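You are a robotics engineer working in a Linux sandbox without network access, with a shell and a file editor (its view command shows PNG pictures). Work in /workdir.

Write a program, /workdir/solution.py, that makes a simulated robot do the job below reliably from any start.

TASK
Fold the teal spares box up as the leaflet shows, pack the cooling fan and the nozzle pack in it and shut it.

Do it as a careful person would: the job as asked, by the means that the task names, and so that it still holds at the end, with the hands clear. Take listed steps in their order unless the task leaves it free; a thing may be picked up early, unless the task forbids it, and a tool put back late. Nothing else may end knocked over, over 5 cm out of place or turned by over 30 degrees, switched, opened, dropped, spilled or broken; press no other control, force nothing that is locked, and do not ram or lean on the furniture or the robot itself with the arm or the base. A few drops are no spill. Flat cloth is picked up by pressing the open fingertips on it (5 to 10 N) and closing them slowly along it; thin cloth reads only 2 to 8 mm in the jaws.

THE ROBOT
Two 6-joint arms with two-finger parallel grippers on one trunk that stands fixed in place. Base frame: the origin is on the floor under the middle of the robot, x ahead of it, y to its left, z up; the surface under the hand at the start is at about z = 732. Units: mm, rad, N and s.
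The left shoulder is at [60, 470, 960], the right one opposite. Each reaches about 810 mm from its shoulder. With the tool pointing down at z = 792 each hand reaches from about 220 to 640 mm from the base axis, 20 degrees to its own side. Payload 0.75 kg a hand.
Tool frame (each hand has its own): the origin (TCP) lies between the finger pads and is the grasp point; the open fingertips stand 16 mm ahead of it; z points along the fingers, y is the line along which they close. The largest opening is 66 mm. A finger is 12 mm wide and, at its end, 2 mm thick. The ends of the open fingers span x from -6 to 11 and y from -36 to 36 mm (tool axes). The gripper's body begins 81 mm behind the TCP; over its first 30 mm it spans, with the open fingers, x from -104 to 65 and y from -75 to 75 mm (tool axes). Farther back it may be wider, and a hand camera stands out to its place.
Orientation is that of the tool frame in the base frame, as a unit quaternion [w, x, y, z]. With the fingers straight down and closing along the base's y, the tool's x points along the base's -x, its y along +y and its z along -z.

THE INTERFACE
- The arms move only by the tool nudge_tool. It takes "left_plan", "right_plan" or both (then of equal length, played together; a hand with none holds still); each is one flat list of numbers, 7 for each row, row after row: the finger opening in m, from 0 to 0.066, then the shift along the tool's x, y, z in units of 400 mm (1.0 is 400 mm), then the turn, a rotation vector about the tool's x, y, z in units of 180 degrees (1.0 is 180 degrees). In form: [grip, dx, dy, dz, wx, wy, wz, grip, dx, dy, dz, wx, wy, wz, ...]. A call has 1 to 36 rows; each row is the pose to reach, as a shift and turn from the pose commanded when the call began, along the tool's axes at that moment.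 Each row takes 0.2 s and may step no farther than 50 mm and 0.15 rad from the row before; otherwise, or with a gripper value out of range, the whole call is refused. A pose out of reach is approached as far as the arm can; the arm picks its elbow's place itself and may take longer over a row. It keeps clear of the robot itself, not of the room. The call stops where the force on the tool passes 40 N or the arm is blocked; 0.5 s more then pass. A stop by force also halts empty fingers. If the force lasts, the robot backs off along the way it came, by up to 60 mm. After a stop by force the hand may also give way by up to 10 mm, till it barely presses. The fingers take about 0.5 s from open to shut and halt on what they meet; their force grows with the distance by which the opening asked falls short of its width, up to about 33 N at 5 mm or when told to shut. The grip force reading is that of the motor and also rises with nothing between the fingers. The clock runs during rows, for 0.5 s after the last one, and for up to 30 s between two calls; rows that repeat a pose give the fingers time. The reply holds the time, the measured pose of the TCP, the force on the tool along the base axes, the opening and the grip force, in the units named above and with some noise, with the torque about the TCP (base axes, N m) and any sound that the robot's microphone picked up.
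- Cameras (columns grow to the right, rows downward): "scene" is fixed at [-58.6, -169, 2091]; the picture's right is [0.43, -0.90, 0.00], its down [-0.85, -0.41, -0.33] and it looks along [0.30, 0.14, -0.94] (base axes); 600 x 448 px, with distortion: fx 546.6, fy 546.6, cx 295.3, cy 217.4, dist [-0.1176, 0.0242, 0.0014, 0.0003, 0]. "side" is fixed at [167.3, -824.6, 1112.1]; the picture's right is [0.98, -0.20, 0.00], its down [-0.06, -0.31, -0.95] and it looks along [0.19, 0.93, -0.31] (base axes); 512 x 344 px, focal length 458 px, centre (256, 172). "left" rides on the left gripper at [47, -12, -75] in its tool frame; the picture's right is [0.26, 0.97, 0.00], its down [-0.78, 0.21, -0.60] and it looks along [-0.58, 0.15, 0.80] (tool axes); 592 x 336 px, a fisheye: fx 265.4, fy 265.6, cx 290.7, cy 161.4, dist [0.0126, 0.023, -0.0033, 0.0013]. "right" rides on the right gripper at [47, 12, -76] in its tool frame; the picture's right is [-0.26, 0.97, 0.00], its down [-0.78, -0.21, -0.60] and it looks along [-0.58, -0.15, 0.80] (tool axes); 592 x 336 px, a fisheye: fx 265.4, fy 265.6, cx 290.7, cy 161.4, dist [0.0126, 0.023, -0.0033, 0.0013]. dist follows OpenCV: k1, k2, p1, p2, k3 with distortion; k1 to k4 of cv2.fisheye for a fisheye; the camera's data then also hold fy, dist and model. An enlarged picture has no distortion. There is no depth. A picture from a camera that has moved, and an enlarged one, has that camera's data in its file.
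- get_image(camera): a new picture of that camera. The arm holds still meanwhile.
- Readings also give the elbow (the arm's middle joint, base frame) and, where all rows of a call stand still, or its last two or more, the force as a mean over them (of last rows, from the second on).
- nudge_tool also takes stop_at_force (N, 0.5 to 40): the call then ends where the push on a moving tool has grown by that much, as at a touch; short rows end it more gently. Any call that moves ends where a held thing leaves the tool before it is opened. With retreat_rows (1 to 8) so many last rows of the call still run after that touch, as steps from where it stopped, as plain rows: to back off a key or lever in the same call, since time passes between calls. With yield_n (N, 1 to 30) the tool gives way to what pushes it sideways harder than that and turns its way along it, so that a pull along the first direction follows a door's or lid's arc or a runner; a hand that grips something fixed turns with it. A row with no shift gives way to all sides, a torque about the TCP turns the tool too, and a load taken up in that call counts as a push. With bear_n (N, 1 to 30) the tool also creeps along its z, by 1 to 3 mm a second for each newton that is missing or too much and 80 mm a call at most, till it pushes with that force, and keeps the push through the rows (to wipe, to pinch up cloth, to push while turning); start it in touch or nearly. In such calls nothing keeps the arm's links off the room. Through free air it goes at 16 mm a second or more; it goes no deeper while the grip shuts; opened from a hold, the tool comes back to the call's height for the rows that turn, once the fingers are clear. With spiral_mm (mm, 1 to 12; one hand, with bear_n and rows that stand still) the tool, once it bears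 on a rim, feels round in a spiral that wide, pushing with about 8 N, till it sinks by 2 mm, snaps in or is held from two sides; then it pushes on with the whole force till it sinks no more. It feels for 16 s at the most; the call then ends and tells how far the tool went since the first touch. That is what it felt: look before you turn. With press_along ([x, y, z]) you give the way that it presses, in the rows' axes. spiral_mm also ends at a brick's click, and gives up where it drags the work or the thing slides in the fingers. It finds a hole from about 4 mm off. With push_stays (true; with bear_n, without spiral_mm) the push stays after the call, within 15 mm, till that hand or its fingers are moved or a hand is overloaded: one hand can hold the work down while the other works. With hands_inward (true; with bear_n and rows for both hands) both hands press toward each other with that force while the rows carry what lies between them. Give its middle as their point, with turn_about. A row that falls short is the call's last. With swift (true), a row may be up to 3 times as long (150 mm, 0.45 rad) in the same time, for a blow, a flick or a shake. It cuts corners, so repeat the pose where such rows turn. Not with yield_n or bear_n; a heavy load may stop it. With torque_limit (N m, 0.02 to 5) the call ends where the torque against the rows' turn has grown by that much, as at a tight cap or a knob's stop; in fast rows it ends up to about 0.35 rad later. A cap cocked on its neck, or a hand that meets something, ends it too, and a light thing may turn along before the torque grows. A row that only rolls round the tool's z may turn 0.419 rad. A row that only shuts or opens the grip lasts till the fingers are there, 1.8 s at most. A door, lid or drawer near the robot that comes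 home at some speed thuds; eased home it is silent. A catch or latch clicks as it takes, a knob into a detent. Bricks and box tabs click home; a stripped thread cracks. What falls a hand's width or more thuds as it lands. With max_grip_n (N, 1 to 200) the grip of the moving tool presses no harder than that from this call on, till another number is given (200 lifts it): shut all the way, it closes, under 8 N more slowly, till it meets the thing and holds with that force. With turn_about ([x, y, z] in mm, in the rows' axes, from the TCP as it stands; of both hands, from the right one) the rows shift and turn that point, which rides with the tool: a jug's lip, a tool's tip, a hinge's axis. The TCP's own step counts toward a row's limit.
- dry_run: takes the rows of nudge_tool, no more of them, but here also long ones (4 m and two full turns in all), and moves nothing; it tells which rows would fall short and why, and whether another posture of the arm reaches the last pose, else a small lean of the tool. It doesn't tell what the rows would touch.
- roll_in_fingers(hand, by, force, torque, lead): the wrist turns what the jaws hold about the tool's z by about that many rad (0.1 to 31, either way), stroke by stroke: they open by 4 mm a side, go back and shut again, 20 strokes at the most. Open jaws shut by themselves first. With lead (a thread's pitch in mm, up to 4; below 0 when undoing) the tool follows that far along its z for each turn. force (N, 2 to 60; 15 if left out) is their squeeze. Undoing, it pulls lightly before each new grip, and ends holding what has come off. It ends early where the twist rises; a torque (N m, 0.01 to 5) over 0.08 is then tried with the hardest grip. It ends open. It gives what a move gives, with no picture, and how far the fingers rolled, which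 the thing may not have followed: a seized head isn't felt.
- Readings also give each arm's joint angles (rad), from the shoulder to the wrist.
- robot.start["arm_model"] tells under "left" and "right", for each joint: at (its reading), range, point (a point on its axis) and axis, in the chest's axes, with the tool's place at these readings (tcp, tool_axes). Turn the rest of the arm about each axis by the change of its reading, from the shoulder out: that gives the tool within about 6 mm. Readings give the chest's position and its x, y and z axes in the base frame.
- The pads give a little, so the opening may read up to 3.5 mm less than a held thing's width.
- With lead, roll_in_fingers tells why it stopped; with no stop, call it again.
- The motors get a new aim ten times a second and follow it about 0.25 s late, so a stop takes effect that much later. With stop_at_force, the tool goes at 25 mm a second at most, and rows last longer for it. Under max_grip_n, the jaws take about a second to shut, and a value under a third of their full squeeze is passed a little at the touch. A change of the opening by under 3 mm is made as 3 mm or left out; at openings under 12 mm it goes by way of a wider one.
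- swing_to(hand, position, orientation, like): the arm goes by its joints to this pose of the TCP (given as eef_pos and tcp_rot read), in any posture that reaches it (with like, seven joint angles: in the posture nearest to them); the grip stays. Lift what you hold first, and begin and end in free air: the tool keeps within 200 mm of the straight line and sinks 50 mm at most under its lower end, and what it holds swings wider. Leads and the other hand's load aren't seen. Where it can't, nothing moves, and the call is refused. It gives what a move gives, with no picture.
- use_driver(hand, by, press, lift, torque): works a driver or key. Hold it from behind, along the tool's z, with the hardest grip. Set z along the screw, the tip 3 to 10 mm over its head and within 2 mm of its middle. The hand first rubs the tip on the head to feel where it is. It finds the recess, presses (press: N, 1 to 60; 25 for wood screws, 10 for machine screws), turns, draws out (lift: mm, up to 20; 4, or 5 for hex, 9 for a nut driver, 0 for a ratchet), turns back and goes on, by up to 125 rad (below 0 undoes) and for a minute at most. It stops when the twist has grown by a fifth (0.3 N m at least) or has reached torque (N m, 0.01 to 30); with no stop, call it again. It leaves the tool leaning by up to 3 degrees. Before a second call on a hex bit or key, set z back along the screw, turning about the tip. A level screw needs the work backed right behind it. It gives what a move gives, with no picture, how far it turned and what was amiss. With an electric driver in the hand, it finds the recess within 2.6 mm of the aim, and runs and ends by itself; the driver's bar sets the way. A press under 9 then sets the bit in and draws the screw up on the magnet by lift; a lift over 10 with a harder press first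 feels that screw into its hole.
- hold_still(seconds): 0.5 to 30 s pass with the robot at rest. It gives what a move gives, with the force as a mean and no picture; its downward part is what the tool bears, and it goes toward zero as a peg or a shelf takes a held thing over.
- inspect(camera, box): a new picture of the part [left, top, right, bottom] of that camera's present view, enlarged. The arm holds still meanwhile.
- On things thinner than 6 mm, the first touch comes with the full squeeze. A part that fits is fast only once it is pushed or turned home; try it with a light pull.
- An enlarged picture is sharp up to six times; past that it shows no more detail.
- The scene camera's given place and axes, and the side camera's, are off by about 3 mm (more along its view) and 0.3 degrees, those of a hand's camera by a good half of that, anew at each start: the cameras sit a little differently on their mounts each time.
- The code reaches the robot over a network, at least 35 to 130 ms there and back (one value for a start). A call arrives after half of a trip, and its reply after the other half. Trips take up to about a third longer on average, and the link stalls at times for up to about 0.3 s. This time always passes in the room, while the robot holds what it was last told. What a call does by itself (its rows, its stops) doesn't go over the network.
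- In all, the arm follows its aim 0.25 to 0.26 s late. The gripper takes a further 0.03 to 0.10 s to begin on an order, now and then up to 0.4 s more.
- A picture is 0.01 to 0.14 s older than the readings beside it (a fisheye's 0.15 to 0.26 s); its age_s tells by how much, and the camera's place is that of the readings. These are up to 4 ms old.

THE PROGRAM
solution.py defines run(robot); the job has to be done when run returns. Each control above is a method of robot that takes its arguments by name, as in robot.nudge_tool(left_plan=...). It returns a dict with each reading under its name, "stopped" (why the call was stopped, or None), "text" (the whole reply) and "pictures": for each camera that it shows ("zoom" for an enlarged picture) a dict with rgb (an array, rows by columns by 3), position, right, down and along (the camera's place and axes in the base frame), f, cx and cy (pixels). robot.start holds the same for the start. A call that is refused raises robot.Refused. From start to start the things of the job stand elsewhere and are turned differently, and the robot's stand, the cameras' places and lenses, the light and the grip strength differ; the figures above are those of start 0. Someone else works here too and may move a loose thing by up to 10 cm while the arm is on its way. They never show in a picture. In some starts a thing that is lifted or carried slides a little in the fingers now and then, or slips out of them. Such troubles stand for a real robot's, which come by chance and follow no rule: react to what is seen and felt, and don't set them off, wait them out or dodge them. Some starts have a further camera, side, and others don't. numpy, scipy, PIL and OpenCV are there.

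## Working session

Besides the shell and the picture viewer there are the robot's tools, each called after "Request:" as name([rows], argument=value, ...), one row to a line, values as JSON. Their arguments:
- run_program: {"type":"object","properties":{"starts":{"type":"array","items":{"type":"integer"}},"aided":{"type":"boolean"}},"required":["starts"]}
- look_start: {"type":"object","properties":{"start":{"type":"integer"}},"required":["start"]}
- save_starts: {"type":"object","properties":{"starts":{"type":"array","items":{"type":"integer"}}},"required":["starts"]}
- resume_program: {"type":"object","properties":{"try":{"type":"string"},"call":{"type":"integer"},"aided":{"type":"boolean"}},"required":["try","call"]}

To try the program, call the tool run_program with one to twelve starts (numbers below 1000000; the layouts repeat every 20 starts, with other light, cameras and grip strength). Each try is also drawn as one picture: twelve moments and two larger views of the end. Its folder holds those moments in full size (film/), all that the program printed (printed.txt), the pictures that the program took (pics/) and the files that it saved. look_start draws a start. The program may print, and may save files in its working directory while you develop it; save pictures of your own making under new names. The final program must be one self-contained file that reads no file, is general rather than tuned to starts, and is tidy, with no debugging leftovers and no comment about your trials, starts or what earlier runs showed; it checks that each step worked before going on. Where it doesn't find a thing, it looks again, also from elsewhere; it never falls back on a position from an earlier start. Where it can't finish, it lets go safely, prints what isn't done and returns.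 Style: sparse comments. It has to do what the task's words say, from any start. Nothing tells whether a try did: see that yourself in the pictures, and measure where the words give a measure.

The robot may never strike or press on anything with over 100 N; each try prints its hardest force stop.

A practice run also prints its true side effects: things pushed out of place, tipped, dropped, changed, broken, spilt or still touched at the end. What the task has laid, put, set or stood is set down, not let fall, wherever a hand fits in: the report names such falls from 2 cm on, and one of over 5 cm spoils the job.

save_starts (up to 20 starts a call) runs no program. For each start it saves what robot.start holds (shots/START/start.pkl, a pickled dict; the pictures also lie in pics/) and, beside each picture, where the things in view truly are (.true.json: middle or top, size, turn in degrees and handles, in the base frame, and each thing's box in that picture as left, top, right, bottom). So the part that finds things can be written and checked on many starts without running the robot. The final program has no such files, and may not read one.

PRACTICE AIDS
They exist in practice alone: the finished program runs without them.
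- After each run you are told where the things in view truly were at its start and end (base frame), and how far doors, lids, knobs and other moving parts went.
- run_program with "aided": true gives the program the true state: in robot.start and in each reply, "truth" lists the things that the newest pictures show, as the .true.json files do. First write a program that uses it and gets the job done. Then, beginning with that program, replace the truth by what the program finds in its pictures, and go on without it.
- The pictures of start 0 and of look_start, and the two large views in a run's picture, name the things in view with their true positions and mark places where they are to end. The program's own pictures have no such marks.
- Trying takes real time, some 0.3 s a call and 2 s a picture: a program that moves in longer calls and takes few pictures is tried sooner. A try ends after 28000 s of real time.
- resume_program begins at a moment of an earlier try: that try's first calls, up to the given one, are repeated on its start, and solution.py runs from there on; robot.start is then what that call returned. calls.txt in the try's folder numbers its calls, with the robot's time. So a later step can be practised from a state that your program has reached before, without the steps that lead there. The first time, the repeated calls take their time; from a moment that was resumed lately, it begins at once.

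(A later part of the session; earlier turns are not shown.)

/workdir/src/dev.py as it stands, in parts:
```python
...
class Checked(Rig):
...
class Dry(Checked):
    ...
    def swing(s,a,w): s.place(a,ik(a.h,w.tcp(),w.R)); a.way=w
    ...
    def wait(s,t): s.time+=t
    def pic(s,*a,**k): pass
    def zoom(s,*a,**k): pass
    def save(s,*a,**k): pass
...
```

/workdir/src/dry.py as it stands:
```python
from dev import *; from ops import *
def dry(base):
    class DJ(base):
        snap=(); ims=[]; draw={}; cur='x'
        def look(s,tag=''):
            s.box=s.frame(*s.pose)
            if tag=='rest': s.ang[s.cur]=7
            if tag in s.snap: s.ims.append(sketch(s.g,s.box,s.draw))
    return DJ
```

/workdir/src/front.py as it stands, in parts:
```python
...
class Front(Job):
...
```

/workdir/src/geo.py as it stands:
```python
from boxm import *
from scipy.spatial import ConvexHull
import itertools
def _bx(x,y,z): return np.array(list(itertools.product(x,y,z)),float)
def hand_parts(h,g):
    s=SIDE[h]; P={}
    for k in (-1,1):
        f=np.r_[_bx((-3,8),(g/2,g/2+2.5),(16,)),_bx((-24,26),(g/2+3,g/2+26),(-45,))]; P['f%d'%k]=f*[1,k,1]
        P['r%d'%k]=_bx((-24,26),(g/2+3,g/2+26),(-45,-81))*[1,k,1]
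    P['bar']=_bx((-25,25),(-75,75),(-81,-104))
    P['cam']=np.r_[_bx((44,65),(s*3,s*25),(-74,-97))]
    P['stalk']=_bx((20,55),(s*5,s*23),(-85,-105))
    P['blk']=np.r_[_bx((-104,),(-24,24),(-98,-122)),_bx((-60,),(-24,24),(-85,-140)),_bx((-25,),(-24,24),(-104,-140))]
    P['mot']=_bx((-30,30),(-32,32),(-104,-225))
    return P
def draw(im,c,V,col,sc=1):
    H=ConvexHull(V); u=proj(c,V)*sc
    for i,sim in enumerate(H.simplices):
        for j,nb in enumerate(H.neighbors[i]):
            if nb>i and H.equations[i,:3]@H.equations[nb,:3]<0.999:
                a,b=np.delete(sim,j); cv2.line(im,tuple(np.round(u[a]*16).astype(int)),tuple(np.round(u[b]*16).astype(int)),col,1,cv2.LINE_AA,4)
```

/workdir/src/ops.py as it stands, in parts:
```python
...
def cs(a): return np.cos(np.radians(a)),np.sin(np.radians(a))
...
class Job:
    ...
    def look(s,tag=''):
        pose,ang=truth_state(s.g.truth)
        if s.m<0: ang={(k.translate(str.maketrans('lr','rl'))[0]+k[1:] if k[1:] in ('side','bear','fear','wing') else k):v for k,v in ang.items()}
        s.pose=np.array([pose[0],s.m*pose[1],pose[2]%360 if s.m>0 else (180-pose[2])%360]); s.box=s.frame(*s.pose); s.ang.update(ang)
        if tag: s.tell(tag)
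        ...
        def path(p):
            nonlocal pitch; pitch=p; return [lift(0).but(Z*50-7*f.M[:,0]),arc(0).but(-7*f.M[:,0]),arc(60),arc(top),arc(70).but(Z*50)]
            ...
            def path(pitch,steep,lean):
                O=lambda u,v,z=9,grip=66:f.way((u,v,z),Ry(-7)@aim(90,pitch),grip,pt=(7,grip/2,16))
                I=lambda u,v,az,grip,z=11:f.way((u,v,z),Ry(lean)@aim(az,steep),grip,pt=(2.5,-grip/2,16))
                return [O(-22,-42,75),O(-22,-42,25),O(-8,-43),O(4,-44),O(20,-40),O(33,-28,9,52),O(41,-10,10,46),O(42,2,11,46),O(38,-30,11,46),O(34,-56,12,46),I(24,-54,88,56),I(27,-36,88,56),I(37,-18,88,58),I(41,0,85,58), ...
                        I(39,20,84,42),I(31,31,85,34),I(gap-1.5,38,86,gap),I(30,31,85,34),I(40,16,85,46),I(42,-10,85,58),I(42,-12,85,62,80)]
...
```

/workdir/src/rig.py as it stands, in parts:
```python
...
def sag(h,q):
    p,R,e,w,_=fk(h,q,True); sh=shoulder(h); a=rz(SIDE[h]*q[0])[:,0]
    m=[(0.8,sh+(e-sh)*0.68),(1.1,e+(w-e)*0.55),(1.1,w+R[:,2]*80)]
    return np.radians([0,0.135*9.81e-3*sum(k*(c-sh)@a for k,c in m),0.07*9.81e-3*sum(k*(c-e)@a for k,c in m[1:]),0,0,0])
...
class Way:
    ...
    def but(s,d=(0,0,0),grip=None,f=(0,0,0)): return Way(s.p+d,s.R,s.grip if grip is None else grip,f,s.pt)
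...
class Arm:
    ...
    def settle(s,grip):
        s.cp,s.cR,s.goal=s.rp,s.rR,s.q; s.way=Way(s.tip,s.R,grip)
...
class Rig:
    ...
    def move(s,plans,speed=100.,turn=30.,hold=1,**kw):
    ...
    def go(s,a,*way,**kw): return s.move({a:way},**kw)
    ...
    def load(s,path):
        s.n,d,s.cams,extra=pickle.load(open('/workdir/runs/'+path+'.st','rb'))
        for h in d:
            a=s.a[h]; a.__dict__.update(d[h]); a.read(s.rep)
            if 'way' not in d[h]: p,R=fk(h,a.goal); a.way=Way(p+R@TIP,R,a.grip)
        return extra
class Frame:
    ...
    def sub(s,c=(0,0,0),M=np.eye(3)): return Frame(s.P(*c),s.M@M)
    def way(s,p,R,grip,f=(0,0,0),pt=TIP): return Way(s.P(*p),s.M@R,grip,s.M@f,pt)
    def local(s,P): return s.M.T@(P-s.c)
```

View /workdir/v/leaf.png

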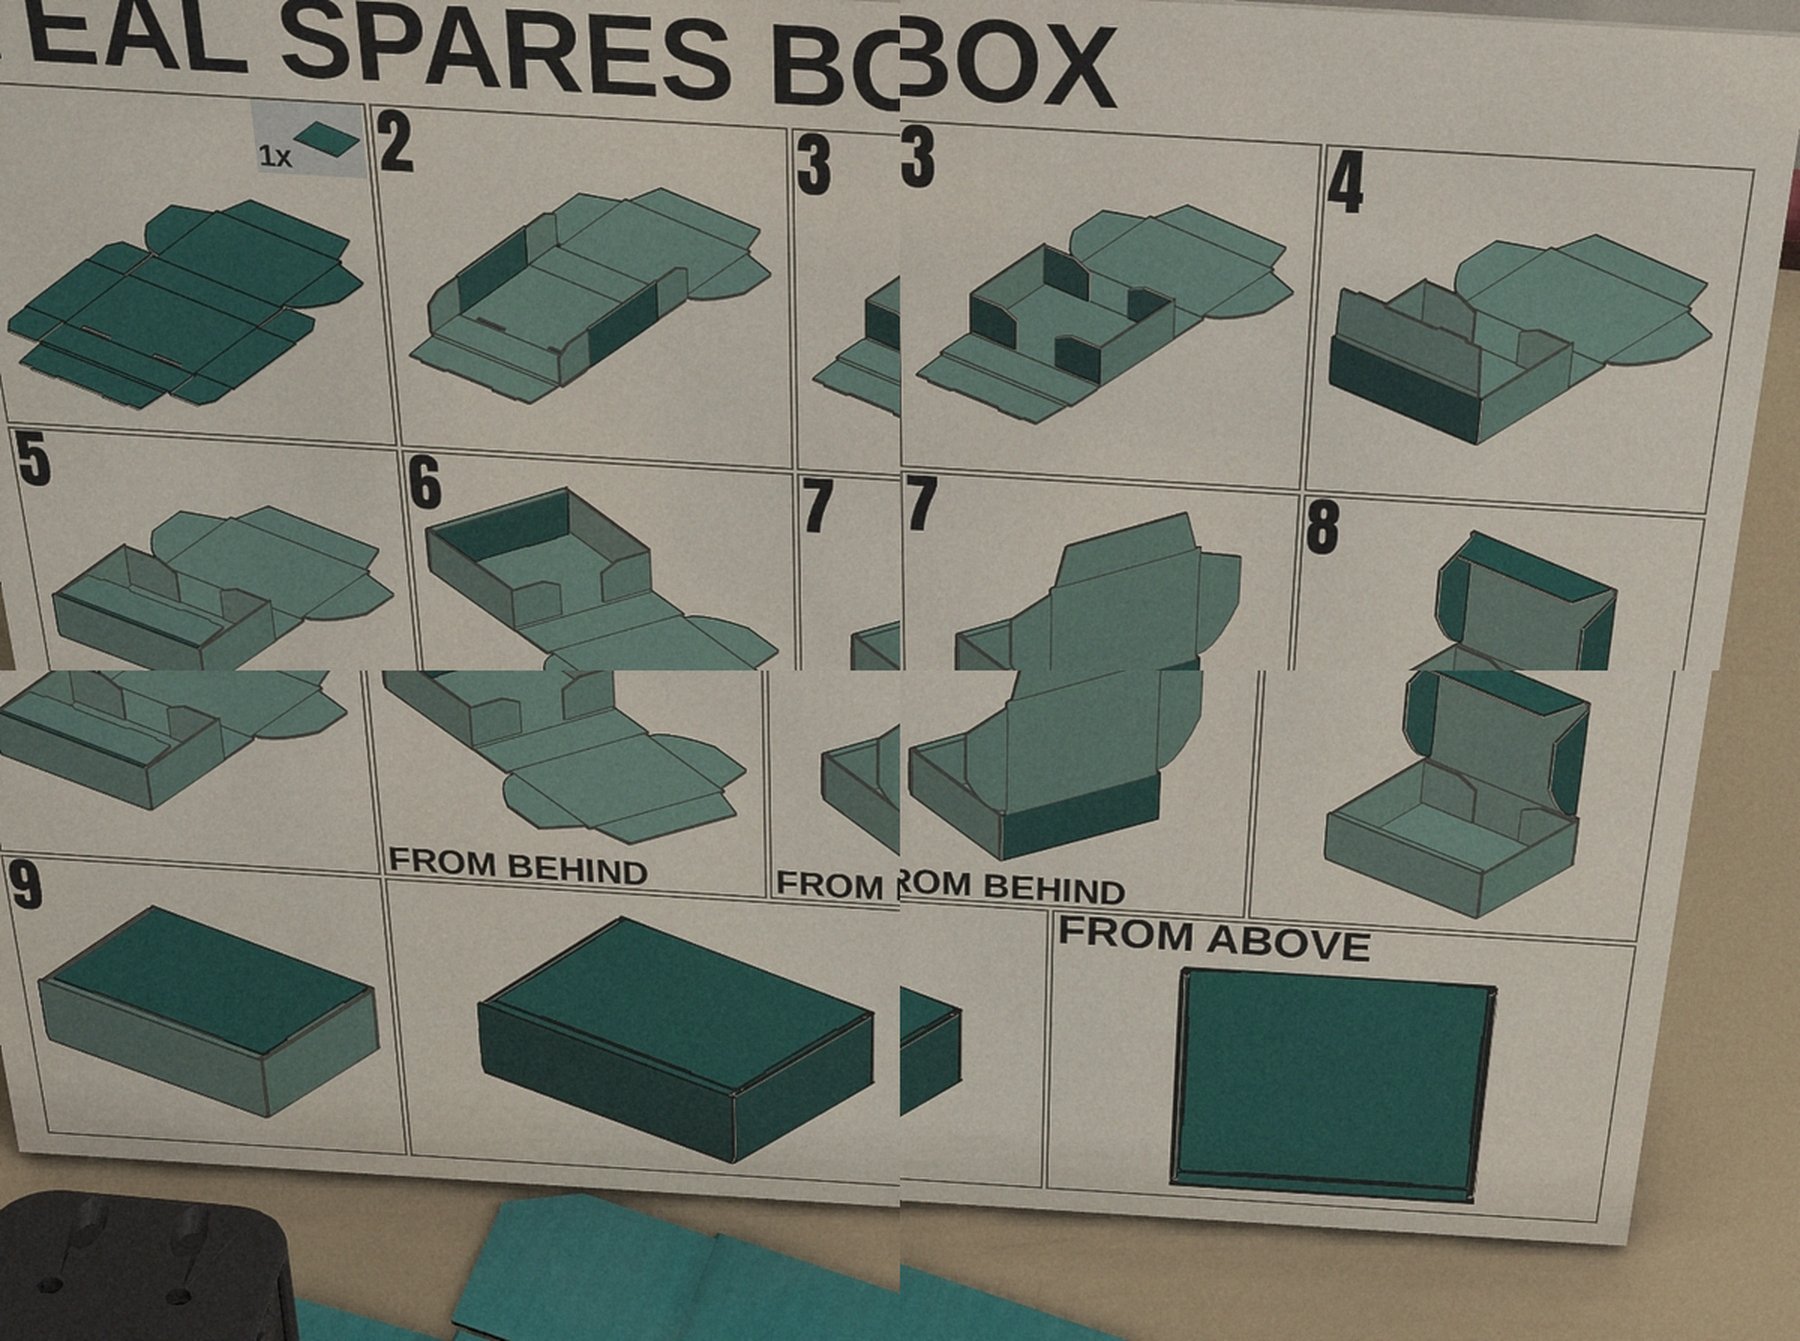

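View /workdir/runs/033_start12/m2.png

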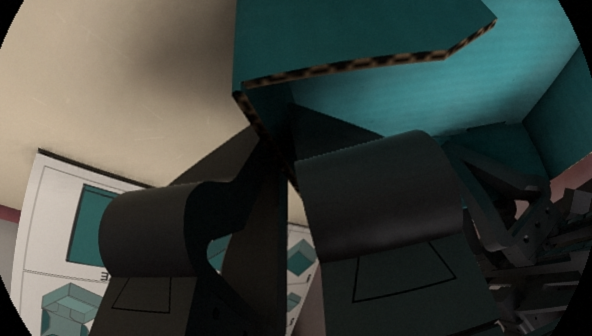

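```bash
cd /workdir; cat > solution.py <<'E'
import sys; sys.path.insert(0,'/workdir/src')
from dev import *; from front import *
def run(robot):
    g=Checked(robot); g.load('031_start12/c'); s=j=Front(g)
    g.zoom('scene',[400,30,732],110); j.look('start'); hold,work=s.B,s.F
    f=s.box.sub((8,0,0),Rz(90)).sub((-71.6,0,1.5))
    both=lambda z,ramp,grip,x=-1.5,push=(0,0,0):f.way((x,0,z),Ry(ramp)@aim(90,62-ramp/3),grip,push,pt=(5,grip/2,16))
    def L(t):
        s.look(); a,b,c=[s.ang[k] for k in ('front','top','inner')]; A=np.radians([a,a+b,a+b+c]); n=np.array([53,6.7,54.4])
        print(t,g.n,work.width,g.rep['left_gripper_force'],np.round([a,b,c],1),'tab v,z',np.array([-71.6-n@np.cos(A),1.5+n@np.sin(A)]),f.local(work.tip),f.M.T@work.force,g.rep['clock'])
    w=both(8,0,12)
    g.go(work,w.but(grip=24),speed=15,hold=2); L('ready')
    def shut(n,rows=8):
        work.way=w.but(grip=0); g.go(work,w.but(grip=0),hold=rows,max_grip_n=n); L('grip%d'%n)
    def opn(x):
        work.way=w.but(grip=x); g.go(work,w.but(grip=x),hold=3,max_grip_n=200); L('open')
    for n in (3,5,7):
        shut(n); g.wait(2); L('wait'); opn(20)
    shut(12); print(g.rep['text']); opn(20)
E
```

```text
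(no output)
```

Request:
resume_program(try="031_start12", call=139, aided=true)

```text
start 12: the program ran to its end; ended at 305 s after 13 calls; force stops 0; side effects: spares box front is still touched; spares box inner is still touched; spares box left side is still touched; picture: runs/034_start12/film.png
truly, at the start (base frame, mm): teal spares box middle [383.0, 12.0, 733.0], turned 166.0 degrees; cooling fan middle [305.0, 317.0, 742.0], turned -106.0 degrees; teal spares box inside top [382.0, 11.0, 735.0], turned 166.0 degrees; nozzle pack middle [529.0, -314.0, 741.0], turned -128.0 degrees; teal spares box right front ear middle [297.0, 135.0, 733.0], turned to -0.0 degrees (shut 90.0, open 0.0); teal spares box front wall middle [407.0, 108.0, 733.0], turned to -0.0 degrees (shut 90.0, open 0.0); teal spares box wall top middle [414.0, 137.0, 733.0], turned to -0.0 degrees (shut 90.0, open 0.0); teal spares box back wall middle [358.0, -83.0, 733.0], turned to -0.0 degrees (shut 90.0, open 0.0); teal spares box inner wall middle [421.0, 165.0, 733.0], turned to -0.0 degrees (shut 90.0, open 0.0); teal spares box lid middle [336.0, -173.0, 733.0], turned to -0.0 degrees (shut 90.0, open 0.0); teal spares box right side middle [273.0, 40.0, 733.0], turned to -0.0 degrees (shut 90.0, open 0.0); teal spares box right back ear middle [249.0, -54.0, 733.0], turned to 0.0 degrees (shut 90.0, open 0.0); teal spares box right lid wing middle [236.0, -151.0, 733.0], turned to 0.0 degrees (shut 90.0, open 0.0); teal spares box left back ear middle [468.0, -110.0, 733.0], turned to 0.0 degrees (shut 90.0, open 0.0); teal spares box left lid wing middle [434.0, -201.0, 733.0], turned to 0.0 degrees (shut 90.0, open 0.0); teal spares box lid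 flap middle [314.0, -259.0, 733.0], turned to 0.0 degrees (shut 90.0, open 0.0)
truly, at the end (base frame, mm): teal spares box middle [409.0, 25.0, 733.0], turned 158.0 degrees; cooling fan middle [305.0, 317.0, 742.0], turned -106.0 degrees; teal spares box inside top [408.0, 23.0, 735.0], turned 158.0 degrees; nozzle pack middle [529.0, -314.0, 741.0], turned -128.0 degrees; teal spares box inner wall middle [431.0, 80.0, 763.0], turned to 90.2 degrees (shut 90.0, open 0.0); teal spares box front wall middle [436.0, 92.0, 760.0], turned to 88.8 degrees (shut 90.0, open 0.0); teal spares box left side middle [488.0, -7.0, 760.0], turned to 91.4 degrees (shut 90.0, open 0.0); teal spares box wall top middle [435.0, 89.0, 787.0], turned to 77.1 degrees (shut 90.0, open 0.0); teal spares box right front ear middle [381.0, 110.0, 761.0], turned to 89.5 degrees (shut 90.0, open 0.0); teal spares box left back ear middle [436.0, -57.0, 759.0], turned to 94.4 degrees (shut 90.0, open 0.0); teal spares box right side middle [328.0, 58.0, 760.0], turned to 88.3 degrees (shut 90.0, open 0.0); teal spares box back wall middle [372.0, -66.0, 733.0], turned to 0.1 degrees (shut 90.0, open 0.0); teal spares box right back ear middle [330.0, -14.0, 761.0], turned to 95.7 degrees (shut 90.0, open 0.0); teal spares box left lid wing middle [430.0, -193.0, 734.0], turned to 0.3 degrees (shut 90.0, open 0.0); teal spares box lid middle [337.0, -152.0, 734.0], turned to -0.1 degrees (shut 90.0, open 0.0); teal spares box right lid wing middle [241.0, -117.0, 734.0], turned to 0.1 degrees (shut 90.0, open 0.0)
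truly, parts that move: teal spares box right front ear turns from 90 (shut) to 0 (open) degrees: -0 at the start, -0 to 89.8 on the way, 89.5 at the end; teal spares box front wall turns from 90 (shut) to 0 (open) degrees: -0 at the start, -0 to 88.9 on the way, 88.8 at the end; teal spares box wall top turns from 90 (shut) to 0 (open) degrees: -0 at the start, -0 to 96.2 on the way, 77.1 at the end; teal spares box back wall turns from 90 (shut) to 0 (open) degrees: -0 at the start, -0 to 0.1 on the way, 0.1 at the end; teal spares box inner wall turns from 90 (shut) to 0 (open) degrees: -0 at the start, -0 to 91.4 on the way, 90.2 at the end; teal spares box lid turns from 90 (shut) to 0 (open) degrees: -0 at the start, -0.1 to -0 on the way, -0.1 at the end; teal spares box right side turns from 90 (shut) to 0 (open) degrees: -0 at the start, -0 to 90 on the way, 88.3 at the end; teal spares box right back ear turns from 90 (shut) to 0 (open) degrees: 0 at the start, 0 to 95.8 on the way, 95.7 at the end
start 140 [409.4  21.6 158.7]  {'rside': 90, 'lside': 91, 'rbear': 96, 'lbear': 94, 'rfear': 90, 'front': 89, 'top': 96, 'inner': 64} F [-3  0  2] [-2  1 10] B [-1  4  0] [ 0  2 14]
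ready 141 25.5 9.6 [88.9 95.5 64.8] tab v,z [-46.6   3.1] [9.5 1.9 8. ] [ 6.7  7.5 -4.7] 281.6
grip3 142 25.8 3.6 [88.9 95.4 65. ] tab v,z [-46.7   3.1] [8.1 1.7 8.5] [ 5.8  5.6 -4.3] 284.0
wait 143 25.8 3.1 [88.9 95.4 65. ] tab v,z [-46.7   3.1] [7.8 1.5 9. ] [ 5.   3.7 -3.5] 286.6
open 144 21.8 8.4 [88.8 85.5 79.2] tab v,z [-50.6   3. ] [6.  1.5 9.3] [ 3.7  3.9 -4.2] 288.0
grip5 145 21.8 5.8 [88.8 85.4 79.4] tab v,z [-50.7   3. ] [6.  1.7 9.1] [-1.4 -5.2  4.7] 290.4
wait 146 21.8 6.0 [88.8 85.3 79.5] tab v,z [-50.7   3. ] [5.9 1.9 9. ] [-2.2 -7.1  6.8] 293.0
open 147 21.8 7.5 [88.8 85.2 79.7] tab v,z [-50.8   3. ] [6.  2.3 9.2] [-0.9 -5.8  8.2] 294.4
grip7 148 21.4 7.6 [88.8 84.9 80.1] tab v,z [-50.9   3. ] [5.3 2.4 9.6] [-0.2 -0.7 -4.1] 296.8
wait 149 21.4 6.8 [88.8 84.7 80.5] tab v,z [-51.1   3. ] [ 5.2  2.6 10. ] [ 0.6 -0.9 -4.1] 299.4
open 150 21.4 6.9 [88.8 84.6 80.6] tab v,z [-51.1   3. ] [5.3 3.1 9.1] [-0.4 -2.1  5.8] 300.8
grip12 151 19.7 10.0 [88.8 81.4 85.5] tab v,z [-52.7   2.9] [4.1 3.4 9.6] [ 2.8  3.2 -4.3] 303.7
clock: 303.7
left_eef_pos: [419.4, 83.4, 762.6]
left_tcp_rot: [0.236, 0.15, 0.957, -0.073]
left_force: [2.0, -3.8, -4.3]
left_mean force: [0.8, -3.31, -3.05]
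left_moment: [-0.25, 0.11, -0.06]
left_width: 19.7
left_gripper_force: 10.0
left_joint angles: [0.901, 0.677, 0.0, 1.71, -0.623, 0.36, 1.131]
left_elbow: [206.0, 286.0, 1157.0]
right_eef_pos: [475.4, -24.2, 769.6]
right_tcp_rot: [0.199, -0.567, 0.792, 0.107]
right_force: [-1.5, -1.3, 12.4]
right_mean force: [-2.33, -2.54, 13.36]
right_moment: [0.09, 0.08, -0.12]
right_width: 2.0
right_gripper_force: 27.0
right_joint angles: [0.771, 0.881, 0.0, 1.236, 0.262, 0.607, -0.654]
right_elbow: [253.0, -282.3, 1105.0]
left joints allow a turn about the tool's z of: [4.189, -1.92]
chest position: [-0.0, -0.0, 960.0]
chest axes: [[1.0, 0.0, 0.0002], [0.0, 1.0, 0.0], [-0.0002, 0.0, 1.0]]
open 152 20.4 1.9 [88.9 76.5 91.4] tab v,z [-53.7   3.2] [ 3.   4.  10.6] [ 4.4  1.7 -1.5] 305.3
```

```bash
cd /workdir; cat > solution.py <<'E'
import sys; sys.path.insert(0,'/workdir/src')
from dev import *; from front import *
def run(robot):
    g=Checked(robot); g.load('031_start12/c'); s=j=Front(g)
    g.zoom('scene',[400,30,732],110); j.look('start'); hold,work=s.B,s.F
    f=s.box.sub((8,0,0),Rz(90)).sub((-71.6,0,1.5))
    both=lambda z,ramp,grip,x=-1.5,push=(0,0,0):f.way((x,0,z),Ry(ramp)@aim(90,62-ramp/3),grip,push,pt=(5,grip/2,16))
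    def L(t):
        s.look(); a,b,c=[s.ang[k] for k in ('front','top','inner')]; A=np.radians([a,a+b,a+b+c]); n=np.array([53,6.7,54.4])
        print(t,g.n,work.width,g.rep['left_gripper_force'],np.round([a,b,c],1),'tab v,z',np.round([-71.6-n@np.cos(A),1.5+n@np.sin(A)],2).tolist(),f.local(work.tip),f.M.T@work.force,g.rep['clock'])
    w=both(8,0,12)
    g.go(work,w.but(grip=24),speed=15,hold=2); L('ready')
    def opn(x):
        work.way=w.but(grip=x); g.go(work,w.but(grip=x),hold=3); L('to%.1f'%x)
    for x in (20,17,14,11,8,5,9,12,15,12,9,6,10,13,10,7,0,11): opn(x)
    g.pic(hold.h,'m2')
E
```

```text
(no output)
```

Request:
resume_program(try="031_start12", call=139, aided=true)

```text
start 12: the program ran to its end; ended at 315 s after 23 calls; force stops 0; side effects: spares box front is still touched; spares box left side is still touched; picture: runs/035_start12/film.png
truly, at the start (base frame, mm): teal spares box middle [383.0, 12.0, 733.0], turned 166.0 degrees; cooling fan middle [305.0, 317.0, 742.0], turned -106.0 degrees; teal spares box inside top [382.0, 11.0, 735.0], turned 166.0 degrees; nozzle pack middle [529.0, -314.0, 741.0], turned -128.0 degrees; teal spares box right front ear middle [297.0, 135.0, 733.0], turned to -0.0 degrees (shut 90.0, open 0.0); teal spares box front wall middle [407.0, 108.0, 733.0], turned to -0.0 degrees (shut 90.0, open 0.0); teal spares box wall top middle [414.0, 137.0, 733.0], turned to -0.0 degrees (shut 90.0, open 0.0); teal spares box back wall middle [358.0, -83.0, 733.0], turned to -0.0 degrees (shut 90.0, open 0.0); teal spares box inner wall middle [421.0, 165.0, 733.0], turned to -0.0 degrees (shut 90.0, open 0.0); teal spares box lid middle [336.0, -173.0, 733.0], turned to -0.0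 degrees (shut 90.0, open 0.0); teal spares box right side middle [273.0, 40.0, 733.0], turned to -0.0 degrees (shut 90.0, open 0.0); teal spares box right back ear middle [249.0, -54.0, 733.0], turned to 0.0 degrees (shut 90.0, open 0.0); teal spares box right lid wing middle [236.0, -151.0, 733.0], turned to 0.0 degrees (shut 90.0, open 0.0); teal spares box left back ear middle [468.0, -110.0, 733.0], turned to 0.0 degrees (shut 90.0, open 0.0); teal spares box left lid wing middle [434.0, -201.0, 733.0], turned to 0.0 degrees (shut 90.0, open 0.0); teal spares box lid flap middle [314.0, -259.0, 733.0], turned to 0.0 degrees (shut 90.0, open 0.0)
truly, at the end (base frame, mm): teal spares box middle [407.0, 22.0, 734.0], turned 159.0 degrees; cooling fan middle [305.0, 317.0, 742.0], turned -106.0 degrees; teal spares box inside top [407.0, 20.0, 735.0], turned 159.0 degrees; nozzle pack middle [529.0, -314.0, 741.0], turned -128.0 degrees; teal spares box inner wall middle [430.0, 83.0, 762.0], turned to 102.6 degrees (shut 90.0, open 0.0); teal spares box front wall middle [433.0, 89.0, 760.0], turned to 89.7 degrees (shut 90.0, open 0.0); teal spares box left side middle [488.0, -8.0, 760.0], turned to 91.4 degrees (shut 90.0, open 0.0); teal spares box wall top middle [431.0, 86.0, 787.0], turned to 76.4 degrees (shut 90.0, open 0.0); teal spares box right front ear middle [377.0, 106.0, 761.0], turned to 89.6 degrees (shut 90.0, open 0.0); teal spares box left back ear middle [437.0, -60.0, 759.0], turned to 94.4 degrees (shut 90.0, open 0.0); teal spares box right side middle [326.0, 52.0, 760.0], turned to 88.6 degrees (shut 90.0, open 0.0); teal spares box back wall middle [373.0, -70.0, 734.0], turned to 0.1 degrees (shut 90.0, open 0.0); teal spares box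 right back ear middle [330.0, -19.0, 761.0], turned to 95.6 degrees (shut 90.0, open 0.0); teal spares box left lid wing middle [435.0, -196.0, 734.0], turned to 0.3 degrees (shut 90.0, open 0.0); teal spares box lid middle [340.0, -157.0, 734.0], turned to -0.1 degrees (shut 90.0, open 0.0); teal spares box right lid wing middle [244.0, -124.0, 734.0], turned to 0.1 degrees (shut 90.0, open 0.0)
truly, parts that move: teal spares box right front ear turns from 90 (shut) to 0 (open) degrees: -0 at the start, -0 to 89.9 on the way, 89.6 at the end; teal spares box front wall turns from 90 (shut) to 0 (open) degrees: -0 at the start, -0 to 90 on the way, 89.7 at the end; teal spares box wall top turns from 90 (shut) to 0 (open) degrees: -0 at the start, -0 to 96.2 on the way, 76.4 at the end; teal spares box back wall turns from 90 (shut) to 0 (open) degrees: -0 at the start, -0 to 0.1 on the way, 0.1 at the end; teal spares box inner wall turns from 90 (shut) to 0 (open) degrees: -0 at the start, -0 to 110.4 on the way, 102.6 at the end; teal spares box lid turns from 90 (shut) to 0 (open) degrees: -0 at the start, -0.1 to -0 on the way, -0.1 at the end; teal spares box right side turns from 90 (shut) to 0 (open) degrees: -0 at the start, -0 to 90 on the way, 88.6 at the end; teal spares box right back ear turns from 90 (shut) to 0 (open) degrees: 0 at the start, 0 to 95.8 on the way, 95.6 at the end
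start 140 [409.4  21.6 158.7]  {'rside': 90, 'lside': 91, 'rbear': 96, 'lbear': 94, 'rfear': 90, 'front': 89, 'top': 96, 'inner': 64} F [-3  0  2] [-2  1 10] B [-1  4  0] [ 0  2 14]
ready 141 25.8 9.6 [88.9 95.5 64.8] tab v,z [-46.62, 3.12] [9.1 1.8 8.1] [ 7.3  7.9 -4.5] 281.6
to20.0 142 21.4 8.7 [88.8 84.9 80.2] tab v,z [-50.96, 2.96] [6.4 1.8 8.9] [ 4.6  4.7 -4.4] 283.0
to17.0 143 19.0 9.8 [88.8 80.  87.6] tab v,z [-53.35, 2.92] [ 4.7  2.8 10. ] [ 0.1 -0.5 -3.6] 284.4
to14.0 144 16.7 10.6 [89.1 75.4 95. ] tab v,z [-56.06, 2.79] [3.8 3.1 9.1] [-1.  -4.4  6.3] 286.3
NOTE 145 ['stopped in row 3 (left hand): the held thing left the tool; the commanded pose is now the measured one']
to11.0 146 11.6 2.5 [ 89.8  69.7 107.7] tab v,z [-62.85, 2.51] [2.1 2.6 6.1] [-1.5 -1.6  0.5] 288.8
to8.0 147 8.8 5.1 [ 90.   69.6 110.4] tab v,z [-65.32, 2.44] [1.1 2.  6.1] [ 1.8  5.3 -4. ] 290.2
to5.0 148 8.5 14.7 [ 90.   69.6 110.4] tab v,z [-65.32, 2.44] [1.2 1.7 6.8] [-2.5 -1.2 -4.5] 291.7
to9.0 149 10.2 9.3 [ 89.8  69.5 108.8] tab v,z [-63.71, 2.5] [2.7 1.  7.7] [0.4 1.2 0.2] 293.1
to12.0 150 13.3 0.9 [ 89.6  69.9 106.3] tab v,z [-61.71, 2.59] [3.4 2.2 9. ] [-0.8 -0.7 -3.3] 294.5
to15.0 151 16.0 0.0 [ 89.6  69.9 106.2] tab v,z [-61.62, 2.6] [3.3 1.8 9.1] [ 2.   3.8 -2. ] 295.9
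to12.0 152 11.6 5.5 [ 89.7  69.7 107.2] tab v,z [-62.38, 2.55] [3.1 1.8 9. ] [-1.3  2.9 -2.6] 297.3
NOTE 153 ['stopped in row 4 (left hand): the held thing left the tool; the commanded pose is now the measured one']
to9.0 154 8.2 26.6 [ 89.9  73.2 107.1] tab v,z [-65.47, 2.05] [2.  0.8 8.7] [-0.4  2.3 -4.5] 300.1
to6.0 155 8.8 11.9 [ 89.9  73.4 106.8] tab v,z [-65.37, 2.03] [2.  2.  8.3] [-6.2 -8.8  9.4] 301.6
to10.0 156 10.2 1.8 [ 89.7  74.8 104.6] tab v,z [-64.57, 1.9] [2.7 2.3 5.5] [-2.2 -4.2  2.5] 303.0
to13.0 157 13.3 0.0 [ 89.7  75.3 103.7] tab v,z [-64.17, 1.85] [3.9 1.4 5.6] [ 1.5  1.8 -2. ] 304.4
to10.0 158 10.5 1.4 [ 89.7  75.4 103.6] tab v,z [-64.17, 1.84] [2.8 1.7 5.8] [ 0.7  3.6 -0.5] 305.8
to7.0 159 8.8 10.6 [ 89.8  76.3 103.9] tab v,z [-65.28, 1.71] [2.4 1.6 5.9] [2.1 4.  0. ] 307.2
to0.0 160 8.8 10.1 [ 89.8  76.3 103.9] tab v,z [-65.28, 1.71] [2.7 0.9 6.4] [1.6 2.9 0.3] 313.4
to11.0 161 11.2 1.3 [ 89.7  76.4 102.6] tab v,z [-64.14, 1.72] [3.4 3.8 8.6] [-2.2 -0.3 -2.9] 314.8
```

```bash
cd /workdir; cat > solution.py <<'E'
import sys; sys.path.insert(0,'/workdir/src')
from dev import *; from front import *
def run(robot):
    g=Checked(robot); g.load('031_start12/c'); s=j=Front(g)
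    g.zoom('scene',[400,30,732],110); j.look('start'); hold,work=s.B,s.F
    f=s.box.sub((8,0,0),Rz(90)).sub((-71.6,0,1.5))
    both=lambda z,ramp,grip,x=-1.5,push=(0,0,0):f.way((x,0,z),Ry(ramp)@aim(90,62-ramp/3),grip,push,pt=(5,grip/2,16))
    def L(t):
        s.look(); a,b,c=[s.ang[k] for k in ('front','top','inner')]; A=np.radians([a,a+b,a+b+c]); n=np.array([53,6.7,54.4])
        print(t,g.n,work.width,g.rep['left_gripper_force'],np.round([a,b,c],1),'tab v,z',np.round([-71.6-n@np.cos(A),1.5+n@np.sin(A)],2).tolist(),f.local(work.tip),f.M.T@work.force,g.rep['clock'])
    w=both(8,0,12)
    g.go(work,w.but(grip=24),speed=15,hold=2); L('ready')
    def opn(x,**kw):
        work.way=work.way.but(grip=x); g.go(work,work.way,hold=4,**kw); L('to%.1f'%x)
    opn(5); opn(17); g.save('st')
    for n,push in ((7,10),(10,16),(14,24)):
        g.go(work,both(24,0,10).but(grip=17),speed=30); opn(0,max_grip_n=n)
        g.go(work,both(22,0,10).but(grip=0,f=-Z*push),both(14,0,10).but(grip=0,f=-Z*push),speed=15); L('slide')
        g.go(work,both(6,0,10).but(grip=0,f=-Z*push),speed=15); L('slide')
        opn(17,max_grip_n=200)
    g.pic(hold.h,'m2')
E
```

```text
(no output)
```

Request:
resume_program(try="031_start12", call=139, aided=true)

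```text
start 12: the program ran to its end; ended at 310 s after 20 calls; force stops 0; side effects: spares box left side is still touched; picture: runs/036_start12/film.png
truly, at the start (base frame, mm): teal spares box middle [383.0, 12.0, 733.0], turned 166.0 degrees; cooling fan middle [305.0, 317.0, 742.0], turned -106.0 degrees; teal spares box inside top [382.0, 11.0, 735.0], turned 166.0 degrees; nozzle pack middle [529.0, -314.0, 741.0], turned -128.0 degrees; teal spares box right front ear middle [297.0, 135.0, 733.0], turned to -0.0 degrees (shut 90.0, open 0.0); teal spares box front wall middle [407.0, 108.0, 733.0], turned to -0.0 degrees (shut 90.0, open 0.0); teal spares box wall top middle [414.0, 137.0, 733.0], turned to -0.0 degrees (shut 90.0, open 0.0); teal spares box back wall middle [358.0, -83.0, 733.0], turned to -0.0 degrees (shut 90.0, open 0.0); teal spares box inner wall middle [421.0, 165.0, 733.0], turned to -0.0 degrees (shut 90.0, open 0.0); teal spares box lid middle [336.0, -173.0, 733.0], turned to -0.0 degrees (shut 90.0, open 0.0); teal spares box right side middle [273.0, 40.0, 733.0], turned to -0.0 degrees (shut 90.0, open 0.0); teal spares box right back ear middle [249.0, -54.0, 733.0], turned to 0.0 degrees (shut 90.0, open 0.0); teal spares box right lid wing middle [236.0, -151.0, 733.0], turned to 0.0 degrees (shut 90.0, open 0.0); teal spares box left back ear middle [468.0, -110.0, 733.0], turned to 0.0 degrees (shut 90.0, open 0.0); teal spares box left lid wing middle [434.0, -201.0, 733.0], turned to 0.0 degrees (shut 90.0, open 0.0); teal spares box lid flap middle [314.0, -259.0, 733.0], turned to 0.0 degrees (shut 90.0, open 0.0)
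truly, at the end (base frame, mm): teal spares box middle [407.0, 24.0, 733.0], turned 159.0 degrees; cooling fan middle [305.0, 317.0, 742.0], turned -106.0 degrees; teal spares box inside top [406.0, 22.0, 735.0], turned 159.0 degrees; nozzle pack middle [529.0, -314.0, 741.0], turned -128.0 degrees; teal spares box front wall middle [432.0, 91.0, 760.0], turned to 89.6 degrees (shut 90.0, open 0.0); teal spares box inner wall middle [429.0, 84.0, 762.0], turned to 98.8 degrees (shut 90.0, open 0.0); teal spares box left side middle [487.0, -7.0, 760.0], turned to 91.3 degrees (shut 90.0, open 0.0); teal spares box wall top middle [431.0, 88.0, 787.0], turned to 80.3 degrees (shut 90.0, open 0.0); teal spares box right front ear middle [377.0, 108.0, 761.0], turned to 89.6 degrees (shut 90.0, open 0.0); teal spares box left back ear middle [437.0, -58.0, 759.0], turned to 94.4 degrees (shut 90.0, open 0.0); teal spares box right side middle [325.0, 54.0, 760.0], turned to 88.7 degrees (shut 90.0, open 0.0); teal spares box back wall middle [372.0, -68.0, 734.0], turned to 0.2 degrees (shut 90.0, open 0.0); teal spares box right back ear middle [330.0, -17.0, 761.0], turned to 95.6 degrees (shut 90.0, open 0.0); teal spares box left lid wing middle [434.0, -194.0, 734.0], turned to 0.3 degrees (shut 90.0, open 0.0); teal spares box lid middle [339.0, -155.0, 734.0], turned to -0.2 degrees (shut 90.0, open 0.0); teal spares box right lid wing middle [243.0, -122.0, 734.0], turned to 0.2 degrees (shut 90.0, open 0.0)
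truly, parts that move: teal spares box right front ear turns from 90 (shut) to 0 (open) degrees: -0 at the start, -0 to 89.8 on the way, 89.6 at the end; teal spares box front wall turns from 90 (shut) to 0 (open) degrees: -0 at the start, -0 to 90 on the way, 89.6 at the end; teal spares box wall top turns from 90 (shut) to 0 (open) degrees: -0 at the start, -0 to 96.2 on the way, 80.3 at the end; teal spares box back wall turns from 90 (shut) to 0 (open) degrees: -0 at the start, -0 to 0.2 on the way, 0.2 at the end; teal spares box inner wall turns from 90 (shut) to 0 (open) degrees: -0 at the start, -0 to 110 on the way, 98.8 at the end; teal spares box lid turns from 90 (shut) to 0 (open) degrees: -0 at the start, -0.2 to -0 on the way, -0.2 at the end; teal spares box right side turns from 90 (shut) to 0 (open) degrees: -0 at the start, -0 to 90 on the way, 88.7 at the end; teal spares box right back ear turns from 90 (shut) to 0 (open) degrees: 0 at the start, 0 to 95.8 on the way, 95.6 at the end
start 140 [409.4  21.6 158.7]  {'rside': 90, 'lside': 91, 'rbear': 96, 'lbear': 94, 'rfear': 90, 'front': 89, 'top': 96, 'inner': 64} F [-3  0  2] [-2  1 10] B [-1  4  0] [ 0  2 14]
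ready 141 25.5 9.5 [88.9 95.3 65.1] tab v,z [-46.71, 3.11] [9.  1.8 8. ] [ 6.7  7.2 -4.6] 281.6
to5.0 142 8.5 19.2 [ 90.   70.8 109.4] tab v,z [-65.46, 2.3] [1.2 1.8 9.6] [ 0.9  3.5 -2.3] 283.7
to17.0 143 17.3 0.0 [ 89.8  69.8 108.5] tab v,z [-63.7, 2.47] [2.7 1.6 5.8] [-1.7 -2.   2. ] 285.3
SAVED st 143
to0.0 145 9.9 6.5 [ 89.8  69.6 108.6] tab v,z [-63.61, 2.49] [ 1.7  0.5 23.1] [-0.8 -1.1  0.5] 288.3
slide 146 10.2 8.3 [ 89.8  69.6 108.7] tab v,z [-63.71, 2.49] [ 2.3 -1.5 14.4] [1.4 3.2 9.9] 290.1
slide 147 10.2 8.3 [ 89.9  69.6 108.8] tab v,z [-63.8, 2.47] [ 2.1 -1.1  6.3] [-2.  -2.2 11.9] 291.6
to17.0 148 17.3 0.1 [ 89.8  69.6 108.7] tab v,z [-63.71, 2.49] [2.5 0.1 3.9] [-2.  -2.3  1.6] 293.1
to0.0 150 8.8 13.1 [ 90.  70. 110.] tab v,z [-65.3, 2.39] [ 1.5  0.5 21.1] [ 0.6  4.1 -0.2] 296.4
NOTE 151 ['heard: click, click']
slide 151 8.8 13.7 [ 89.7  80.3 100. ] tab v,z [-65.28, 1.26] [ 1.8  0.2 18.6] [-2.  -2.6 17.4] 298.4
slide 152 8.8 13.2 [ 89.7  80.4 100. ] tab v,z [-65.37, 1.25] [ 1.7  1.1 11.9] [-2.5 -0.5 18. ] 299.8
to17.0 153 17.0 0.0 [89.6 80.  99.1] tab v,z [-64.15, 1.32] [3.9 2.1 4.4] [-1.7 -1.5  2.1] 301.4
to0.0 155 8.8 14.2 [89.7 80.6 99.8] tab v,z [-65.37, 1.23] [ 1.3  0.3 21.4] [-1.5 -0.2  0.3] 304.6
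slide 156 8.8 15.0 [89.6 80.6 99.8] tab v,z [-65.37, 1.24] [ 1.9 -2.6 18. ] [ 3.5  6.8 18.3] 307.0
slide 157 8.8 15.5 [89.7 80.7 99.7] tab v,z [-65.37, 1.22] [ 1.8 -3.2  8. ] [-0.1  0.4 20.2] 308.4
to17.0 158 16.7 0.1 [89.6 80.3 98.8] tab v,z [-64.14, 1.29] [ 2.3 -0.7  3.7] [-0.6 -3.1  1.6] 310.0
```

```bash
cd /workdir; cat > solution.py <<'E'
import sys; sys.path.insert(0,'/workdir/src')
from dev import *; from front import *
def run(robot):
    g=Checked(robot); g.load('036_start12/st'); s=j=Front(g); g.n=158
    for a in g.a.values(): a.settle(a.way.grip); a.bias=sag(a.h,a.q)*0
    hold,work=s.B,s.F
    g.zoom('scene',[400,30,732],110); j.look('start')
    f=s.box.sub((8,0,0),Rz(90)).sub((-71.6,0,1.5))
    def L(t):
        s.look(); a,b,c=[s.ang[k] for k in ('front','top','inner')]; A=np.radians([a,a+b,a+b+c]); n=np.array([53,6.7,54.4])
        print(t,g.n,work.width,g.rep['left_gripper_force'],np.round([a,b,c],1),'tab v,z',np.round([-71.6-n@np.cos(A),1.5+n@np.sin(A)],2).tolist(),f.local(work.tip),f.M.T@work.force,g.rep['clock'])
    g.go(work,work.way.but(Z*70,grip=24)); g.go(hold,hold.way.but(grip=30),hold.way.but(Z*70,grip=30)); L('up')
    g.swing(hold,s.box.way((0,130,130),aim(-90,55),30)); g.swing(work,s.box.way((0,-66,90),aim(90,88),50)); L('sw')
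    w=s.box.way((0,-65,57),aim(90,90),50)
    g.go(work,w.but(Z*10),w,speed=40,hold=3); L('at')
    for n in (10,18,26):
        g.go(work,w.but(f=-Z*n),hold=3); L('press')
    g.wait(5)
    g.go(work,w,w.but(Z*40)); L('off'); g.save('locked'); g.pic(hold.h,'m2'); g.zoom('scene',s.box.c,130,'m3')
E
```

```text
(no output)
```

Request:
resume_program(try="036_start12", call=158, aided=true)

```text
start 12: the program ran to its end; ended at 333 s after 13 calls; force stops 0; side effects: none; picture: runs/037_start12/film.png
truly, at the start (base frame, mm): teal spares box middle [383.0, 12.0, 733.0], turned 166.0 degrees; cooling fan middle [305.0, 317.0, 742.0], turned -106.0 degrees; teal spares box inside top [382.0, 11.0, 735.0], turned 166.0 degrees; nozzle pack middle [529.0, -314.0, 741.0], turned -128.0 degrees; teal spares box right front ear middle [297.0, 135.0, 733.0], turned to -0.0 degrees (shut 90.0, open 0.0); teal spares box front wall middle [407.0, 108.0, 733.0], turned to -0.0 degrees (shut 90.0, open 0.0); teal spares box wall top middle [414.0, 137.0, 733.0], turned to -0.0 degrees (shut 90.0, open 0.0); teal spares box back wall middle [358.0, -83.0, 733.0], turned to -0.0 degrees (shut 90.0, open 0.0); teal spares box inner wall middle [421.0, 165.0, 733.0], turned to -0.0 degrees (shut 90.0, open 0.0); teal spares box lid middle [336.0, -173.0, 733.0], turned to -0.0 degrees (shut 90.0, open 0.0); teal spares box right side middle [273.0, 40.0, 733.0], turned to -0.0 degrees (shut 90.0, open 0.0); teal spares box right back ear middle [249.0, -54.0, 733.0], turned to 0.0 degrees (shut 90.0, open 0.0); teal spares box right lid wing middle [236.0, -151.0, 733.0], turned to 0.0 degrees (shut 90.0, open 0.0); teal spares box left back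 ear middle [468.0, -110.0, 733.0], turned to 0.0 degrees (shut 90.0, open 0.0); teal spares box left lid wing middle [434.0, -201.0, 733.0], turned to 0.0 degrees (shut 90.0, open 0.0); teal spares box lid flap middle [314.0, -259.0, 733.0], turned to 0.0 degrees (shut 90.0, open 0.0)
truly, at the end (base frame, mm): teal spares box middle [405.0, 25.0, 734.0], turned 159.0 degrees; cooling fan middle [305.0, 317.0, 742.0], turned -106.0 degrees; teal spares box inside top [405.0, 23.0, 735.0], turned 159.0 degrees; nozzle pack middle [529.0, -314.0, 741.0], turned -128.0 degrees; teal spares box wall top middle [430.0, 89.0, 787.0], turned to 90.3 degrees (shut 90.0, open 0.0); teal spares box inner wall middle [428.0, 85.0, 760.0], turned to 88.9 degrees (shut 90.0, open 0.0); teal spares box front wall middle [431.0, 92.0, 760.0], turned to 89.5 degrees (shut 90.0, open 0.0); teal spares box right front ear middle [376.0, 109.0, 760.0], turned to 89.6 degrees (shut 90.0, open 0.0); teal spares box left side middle [486.0, -6.0, 760.0], turned to 91.3 degrees (shut 90.0, open 0.0); teal spares box back wall middle [371.0, -67.0, 734.0], turned to 0.0 degrees (shut 90.0, open 0.0); teal spares box right side middle [324.0, 55.0, 760.0], turned to 89.2 degrees (shut 90.0, open 0.0); teal spares box lid middle [338.0, -154.0, 734.0], turned to -0.0 degrees (shut 90.0, open 0.0); teal spares box left back ear middle [435.0, -57.0, 759.0], turned to 93.3 degrees (shut 90.0, open 0.0); teal spares box right back ear middle [328.0, -16.0, 760.0], turned to 95.6 degrees (shut 90.0, open 0.0); teal spares box left lid wing middle [432.0, -193.0, 734.0], turned to 0.3 degrees (shut 90.0, open 0.0); teal spares box right lid wing middle [242.0, -121.0, 734.0], turned to 0.2 degrees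 (shut 90.0, open 0.0)
truly, parts that move: teal spares box right front ear turns from 90 (shut) to 0 (open) degrees: -0 at the start, -0 to 89.9 on the way, 89.6 at the end; teal spares box front wall turns from 90 (shut) to 0 (open) degrees: -0 at the start, -0 to 90 on the way, 89.5 at the end; teal spares box wall top turns from 90 (shut) to 0 (open) degrees: -0 at the start, -0 to 96.2 on the way, 90.3 at the end; teal spares box back wall turns from 90 (shut) to 0 (open) degrees: -0 at the start, -0.8 to 0.2 on the way, 0 at the end; teal spares box inner wall turns from 90 (shut) to 0 (open) degrees: -0 at the start, -0 to 110 on the way, 88.9 at the end; teal spares box lid turns from 90 (shut) to 0 (open) degrees: -0 at the start, -0.2 to -0 on the way, -0 at the end; teal spares box right side turns from 90 (shut) to 0 (open) degrees: -0 at the start, -0 to 90 on the way, 89.2 at the end; teal spares box right back ear turns from 90 (shut) to 0 (open) degrees: 0 at the start, 0 to 95.8 on the way, 95.6 at the end
start 159 [406.8  23.7 159.4]  {'rside': 89, 'lside': 91, 'rbear': 96, 'lbear': 94, 'rfear': 90, 'front': 90, 'top': 80, 'inner': 99} F [0 0 0] [ 2 -2  2] B [0 0 0] [ 2  2 15]
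up 161 23.8 0.0 [89.6 80.3 98.8] tab v,z [-64.14, 1.29] [ 5.2  8.1 78.8] [-0.   0.4 -3.3] 313.6
sw 163 23.8 0.0 [89.6 80.3 98.8] tab v,z [-64.14, 1.29] [ 4.5  3.8 82. ] [-1.9 -5.4  0.1] 317.6
at 164 49.6 0.1 [89.6 80.3 98.8] tab v,z [-64.14, 1.29] [ 5.4  7.4 54.9] [1.1 0.3 1.4] 319.6
press 165 49.6 0.1 [89.7 80.4 98.7] tab v,z [-64.14, 1.26] [ 5.6  7.  53.6] [ 0.5  2.9 12.6] 321.2
press 166 50.3 0.9 [89.5 84.  95.2] tab v,z [-64.17, 0.87] [ 5.1  5.8 53.1] [-0.9  1.7 13. ] 322.8
press 167 50.7 1.9 [89.5 89.8 89.5] tab v,z [-64.22, 0.19] [ 5.1  5.8 52.4] [ 2.7 10.1 20.1] 324.4
off 169 49.6 0.1 [89.5 90.3 88.9] tab v,z [-64.13, 0.14] [ 7.1  7.2 93.2] [ 0.7  0.9 -2.3] 332.6
SAVED locked 169
```

```bash
cd /workdir; cat /tmp/d.py; cat > src/lid.py <<'E'
from front import *
class Lid(Front):
    def clasp(s,box,grip,z=14,push=0):
        return box.sub((8,-68.3,0),Rz(90)).way((0,0,z),aim(90,62),grip,(0,0,-push))
    def raise_back(s):
        g=s.g; hold,work=s.F,s.B; box=s.box; f=box.sub((0,71.6,1.5),Rz(-90))
        tilted=box.sub((0,-73,1),Rx(8)).sub((0,73,0))
        at=lambda x,z,pitch=42:f.way((x,0,z),aim(0,pitch),40)
        def arc(a):
            c,sn=cs(a); r=np.interp(a,(10,40,90),(212,190,120)); return at(-r*c,r*sn,np.interp(a,(30,90),(42,36)))
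        g.move({hold:[s.clasp(box,40,90)],work:[at(-265,70)]},speed=180,turn=45); g.move({hold:[s.clasp(box,40)],work:[at(-255,9)]},speed=80)
        g.go(hold,s.clasp(box,0),hold=4); s.look('grabbed'); print(hold.width)
        g.go(hold,s.clasp(tilted,0),speed=40,turn=10); s.look('tilted'); g.pic(work.h,'l1')
        g.go(work,at(-212,12),speed=60); s.look('under')
        g.go(hold,s.clasp(box,0),s.clasp(box,0,push=10),speed=40,turn=10); s.look('down')
        for a0,a1 in ((8,45),(45,75),(75,92)):
            g.go(work,*[arc(a) for a in np.linspace(a0,a1,5)],speed=90); s.look('arc')
        g.wait(7); s.look('held')
        g.go(work,at(-60,110,36),at(-130,90,38),at(-190,80,42),speed=90); s.look('rest')
E
cat > /tmp/d.py <<'E'
import sys; sys.path.insert(0,'/workdir/src')
from dry import *; from lid import *
g=Dry(); j=dry(Lid)(g); j.pose=np.array([405,25,159.]); j.look()
g.swing(j.B,j.box.way((0,130,130),aim(-90,55),30)); g.swing(j.F,j.box.way((0,-66,90),aim(90,88),50))
j.raise_back(); print(g.time)
E
python3 /tmp/d.py
```

```text
import sys; sys.path.insert(0,'/workdir/src')
from dry import *; from front import *
g=Dry(); j=dry(Front)(g); j.pose=np.array([411,26,159.]); j.look()
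g.swing(j.F,j.box.way((0,-100,120),aim(100,55),66)); g.swing(j.B,j.box.way((0,100,120),aim(-90,55),66))
j.snap=('flat',); j.ang['rside']=82; j.draw=dict(lside=82,rside=82,lbear=96,rbear=96,lfear=96,rfear=96); g.boxstate=lambda:(j.box,j.draw)
j.cur='front'; j.raise_front(); j.lock_front()
Image.fromarray(np.vstack(j.ims)).save('/workdir/v/a.png'); print(g.time)
print(j.chosen[-6:])
TIGHT raise_back:11 {'plate': '19 bar'}Traceback (most recent call last):
  File "/tmp/d.py", line 5, in <module>
    j.raise_back(); print(g.time)
    ~~~~~~~~~~~~^^
  File "/workdir/src/lid.py", line 11, in raise_back
    g.move({hold:[s.clasp(box,40,90)],work:[at(-265,70)]},speed=180,turn=45); g.move({hold:[s.clasp(box,40)],work:[at(-255,9)]},speed=80)
                                                                              ~~~~~~^^^^^^^^^^^^^^^^^^^^^^^^^^^^^^^^^^^^^^^^^^^^^^^^^^^^^
  File "/workdir/src/dev.py", line 70, in move
    tr=s.trace(plans,speed,turn,hold)
  File "/workdir/src/dev.py", line 59, in trace
    tr=super().trace(*a); f=[x for x in traceback.extract_stack() if any(k in x.filename for k in ('ops','front','lid','pack','job')) or 'solution' in x.filename or 'tmp' in x.filename][-1]
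  File "/workdir/src/rig.py", line 62, in trace
    if q is None or not okq(q-a.off,0.02): raise Unreachable(f'{a.h} hand cannot reach {w.p.round()} {q}')
                                           ^^^^^^^^^^^^^^^^^^^^^^^^^^^^^^^^^^^^^^^^^^^^^^^^^^^^^^^^^^^^^^^
rig.Unreachable: right hand cannot reach [ 286. -286.  779.] [ 0.2  0.3  2.7  2.1  0.8 -3.1]
```

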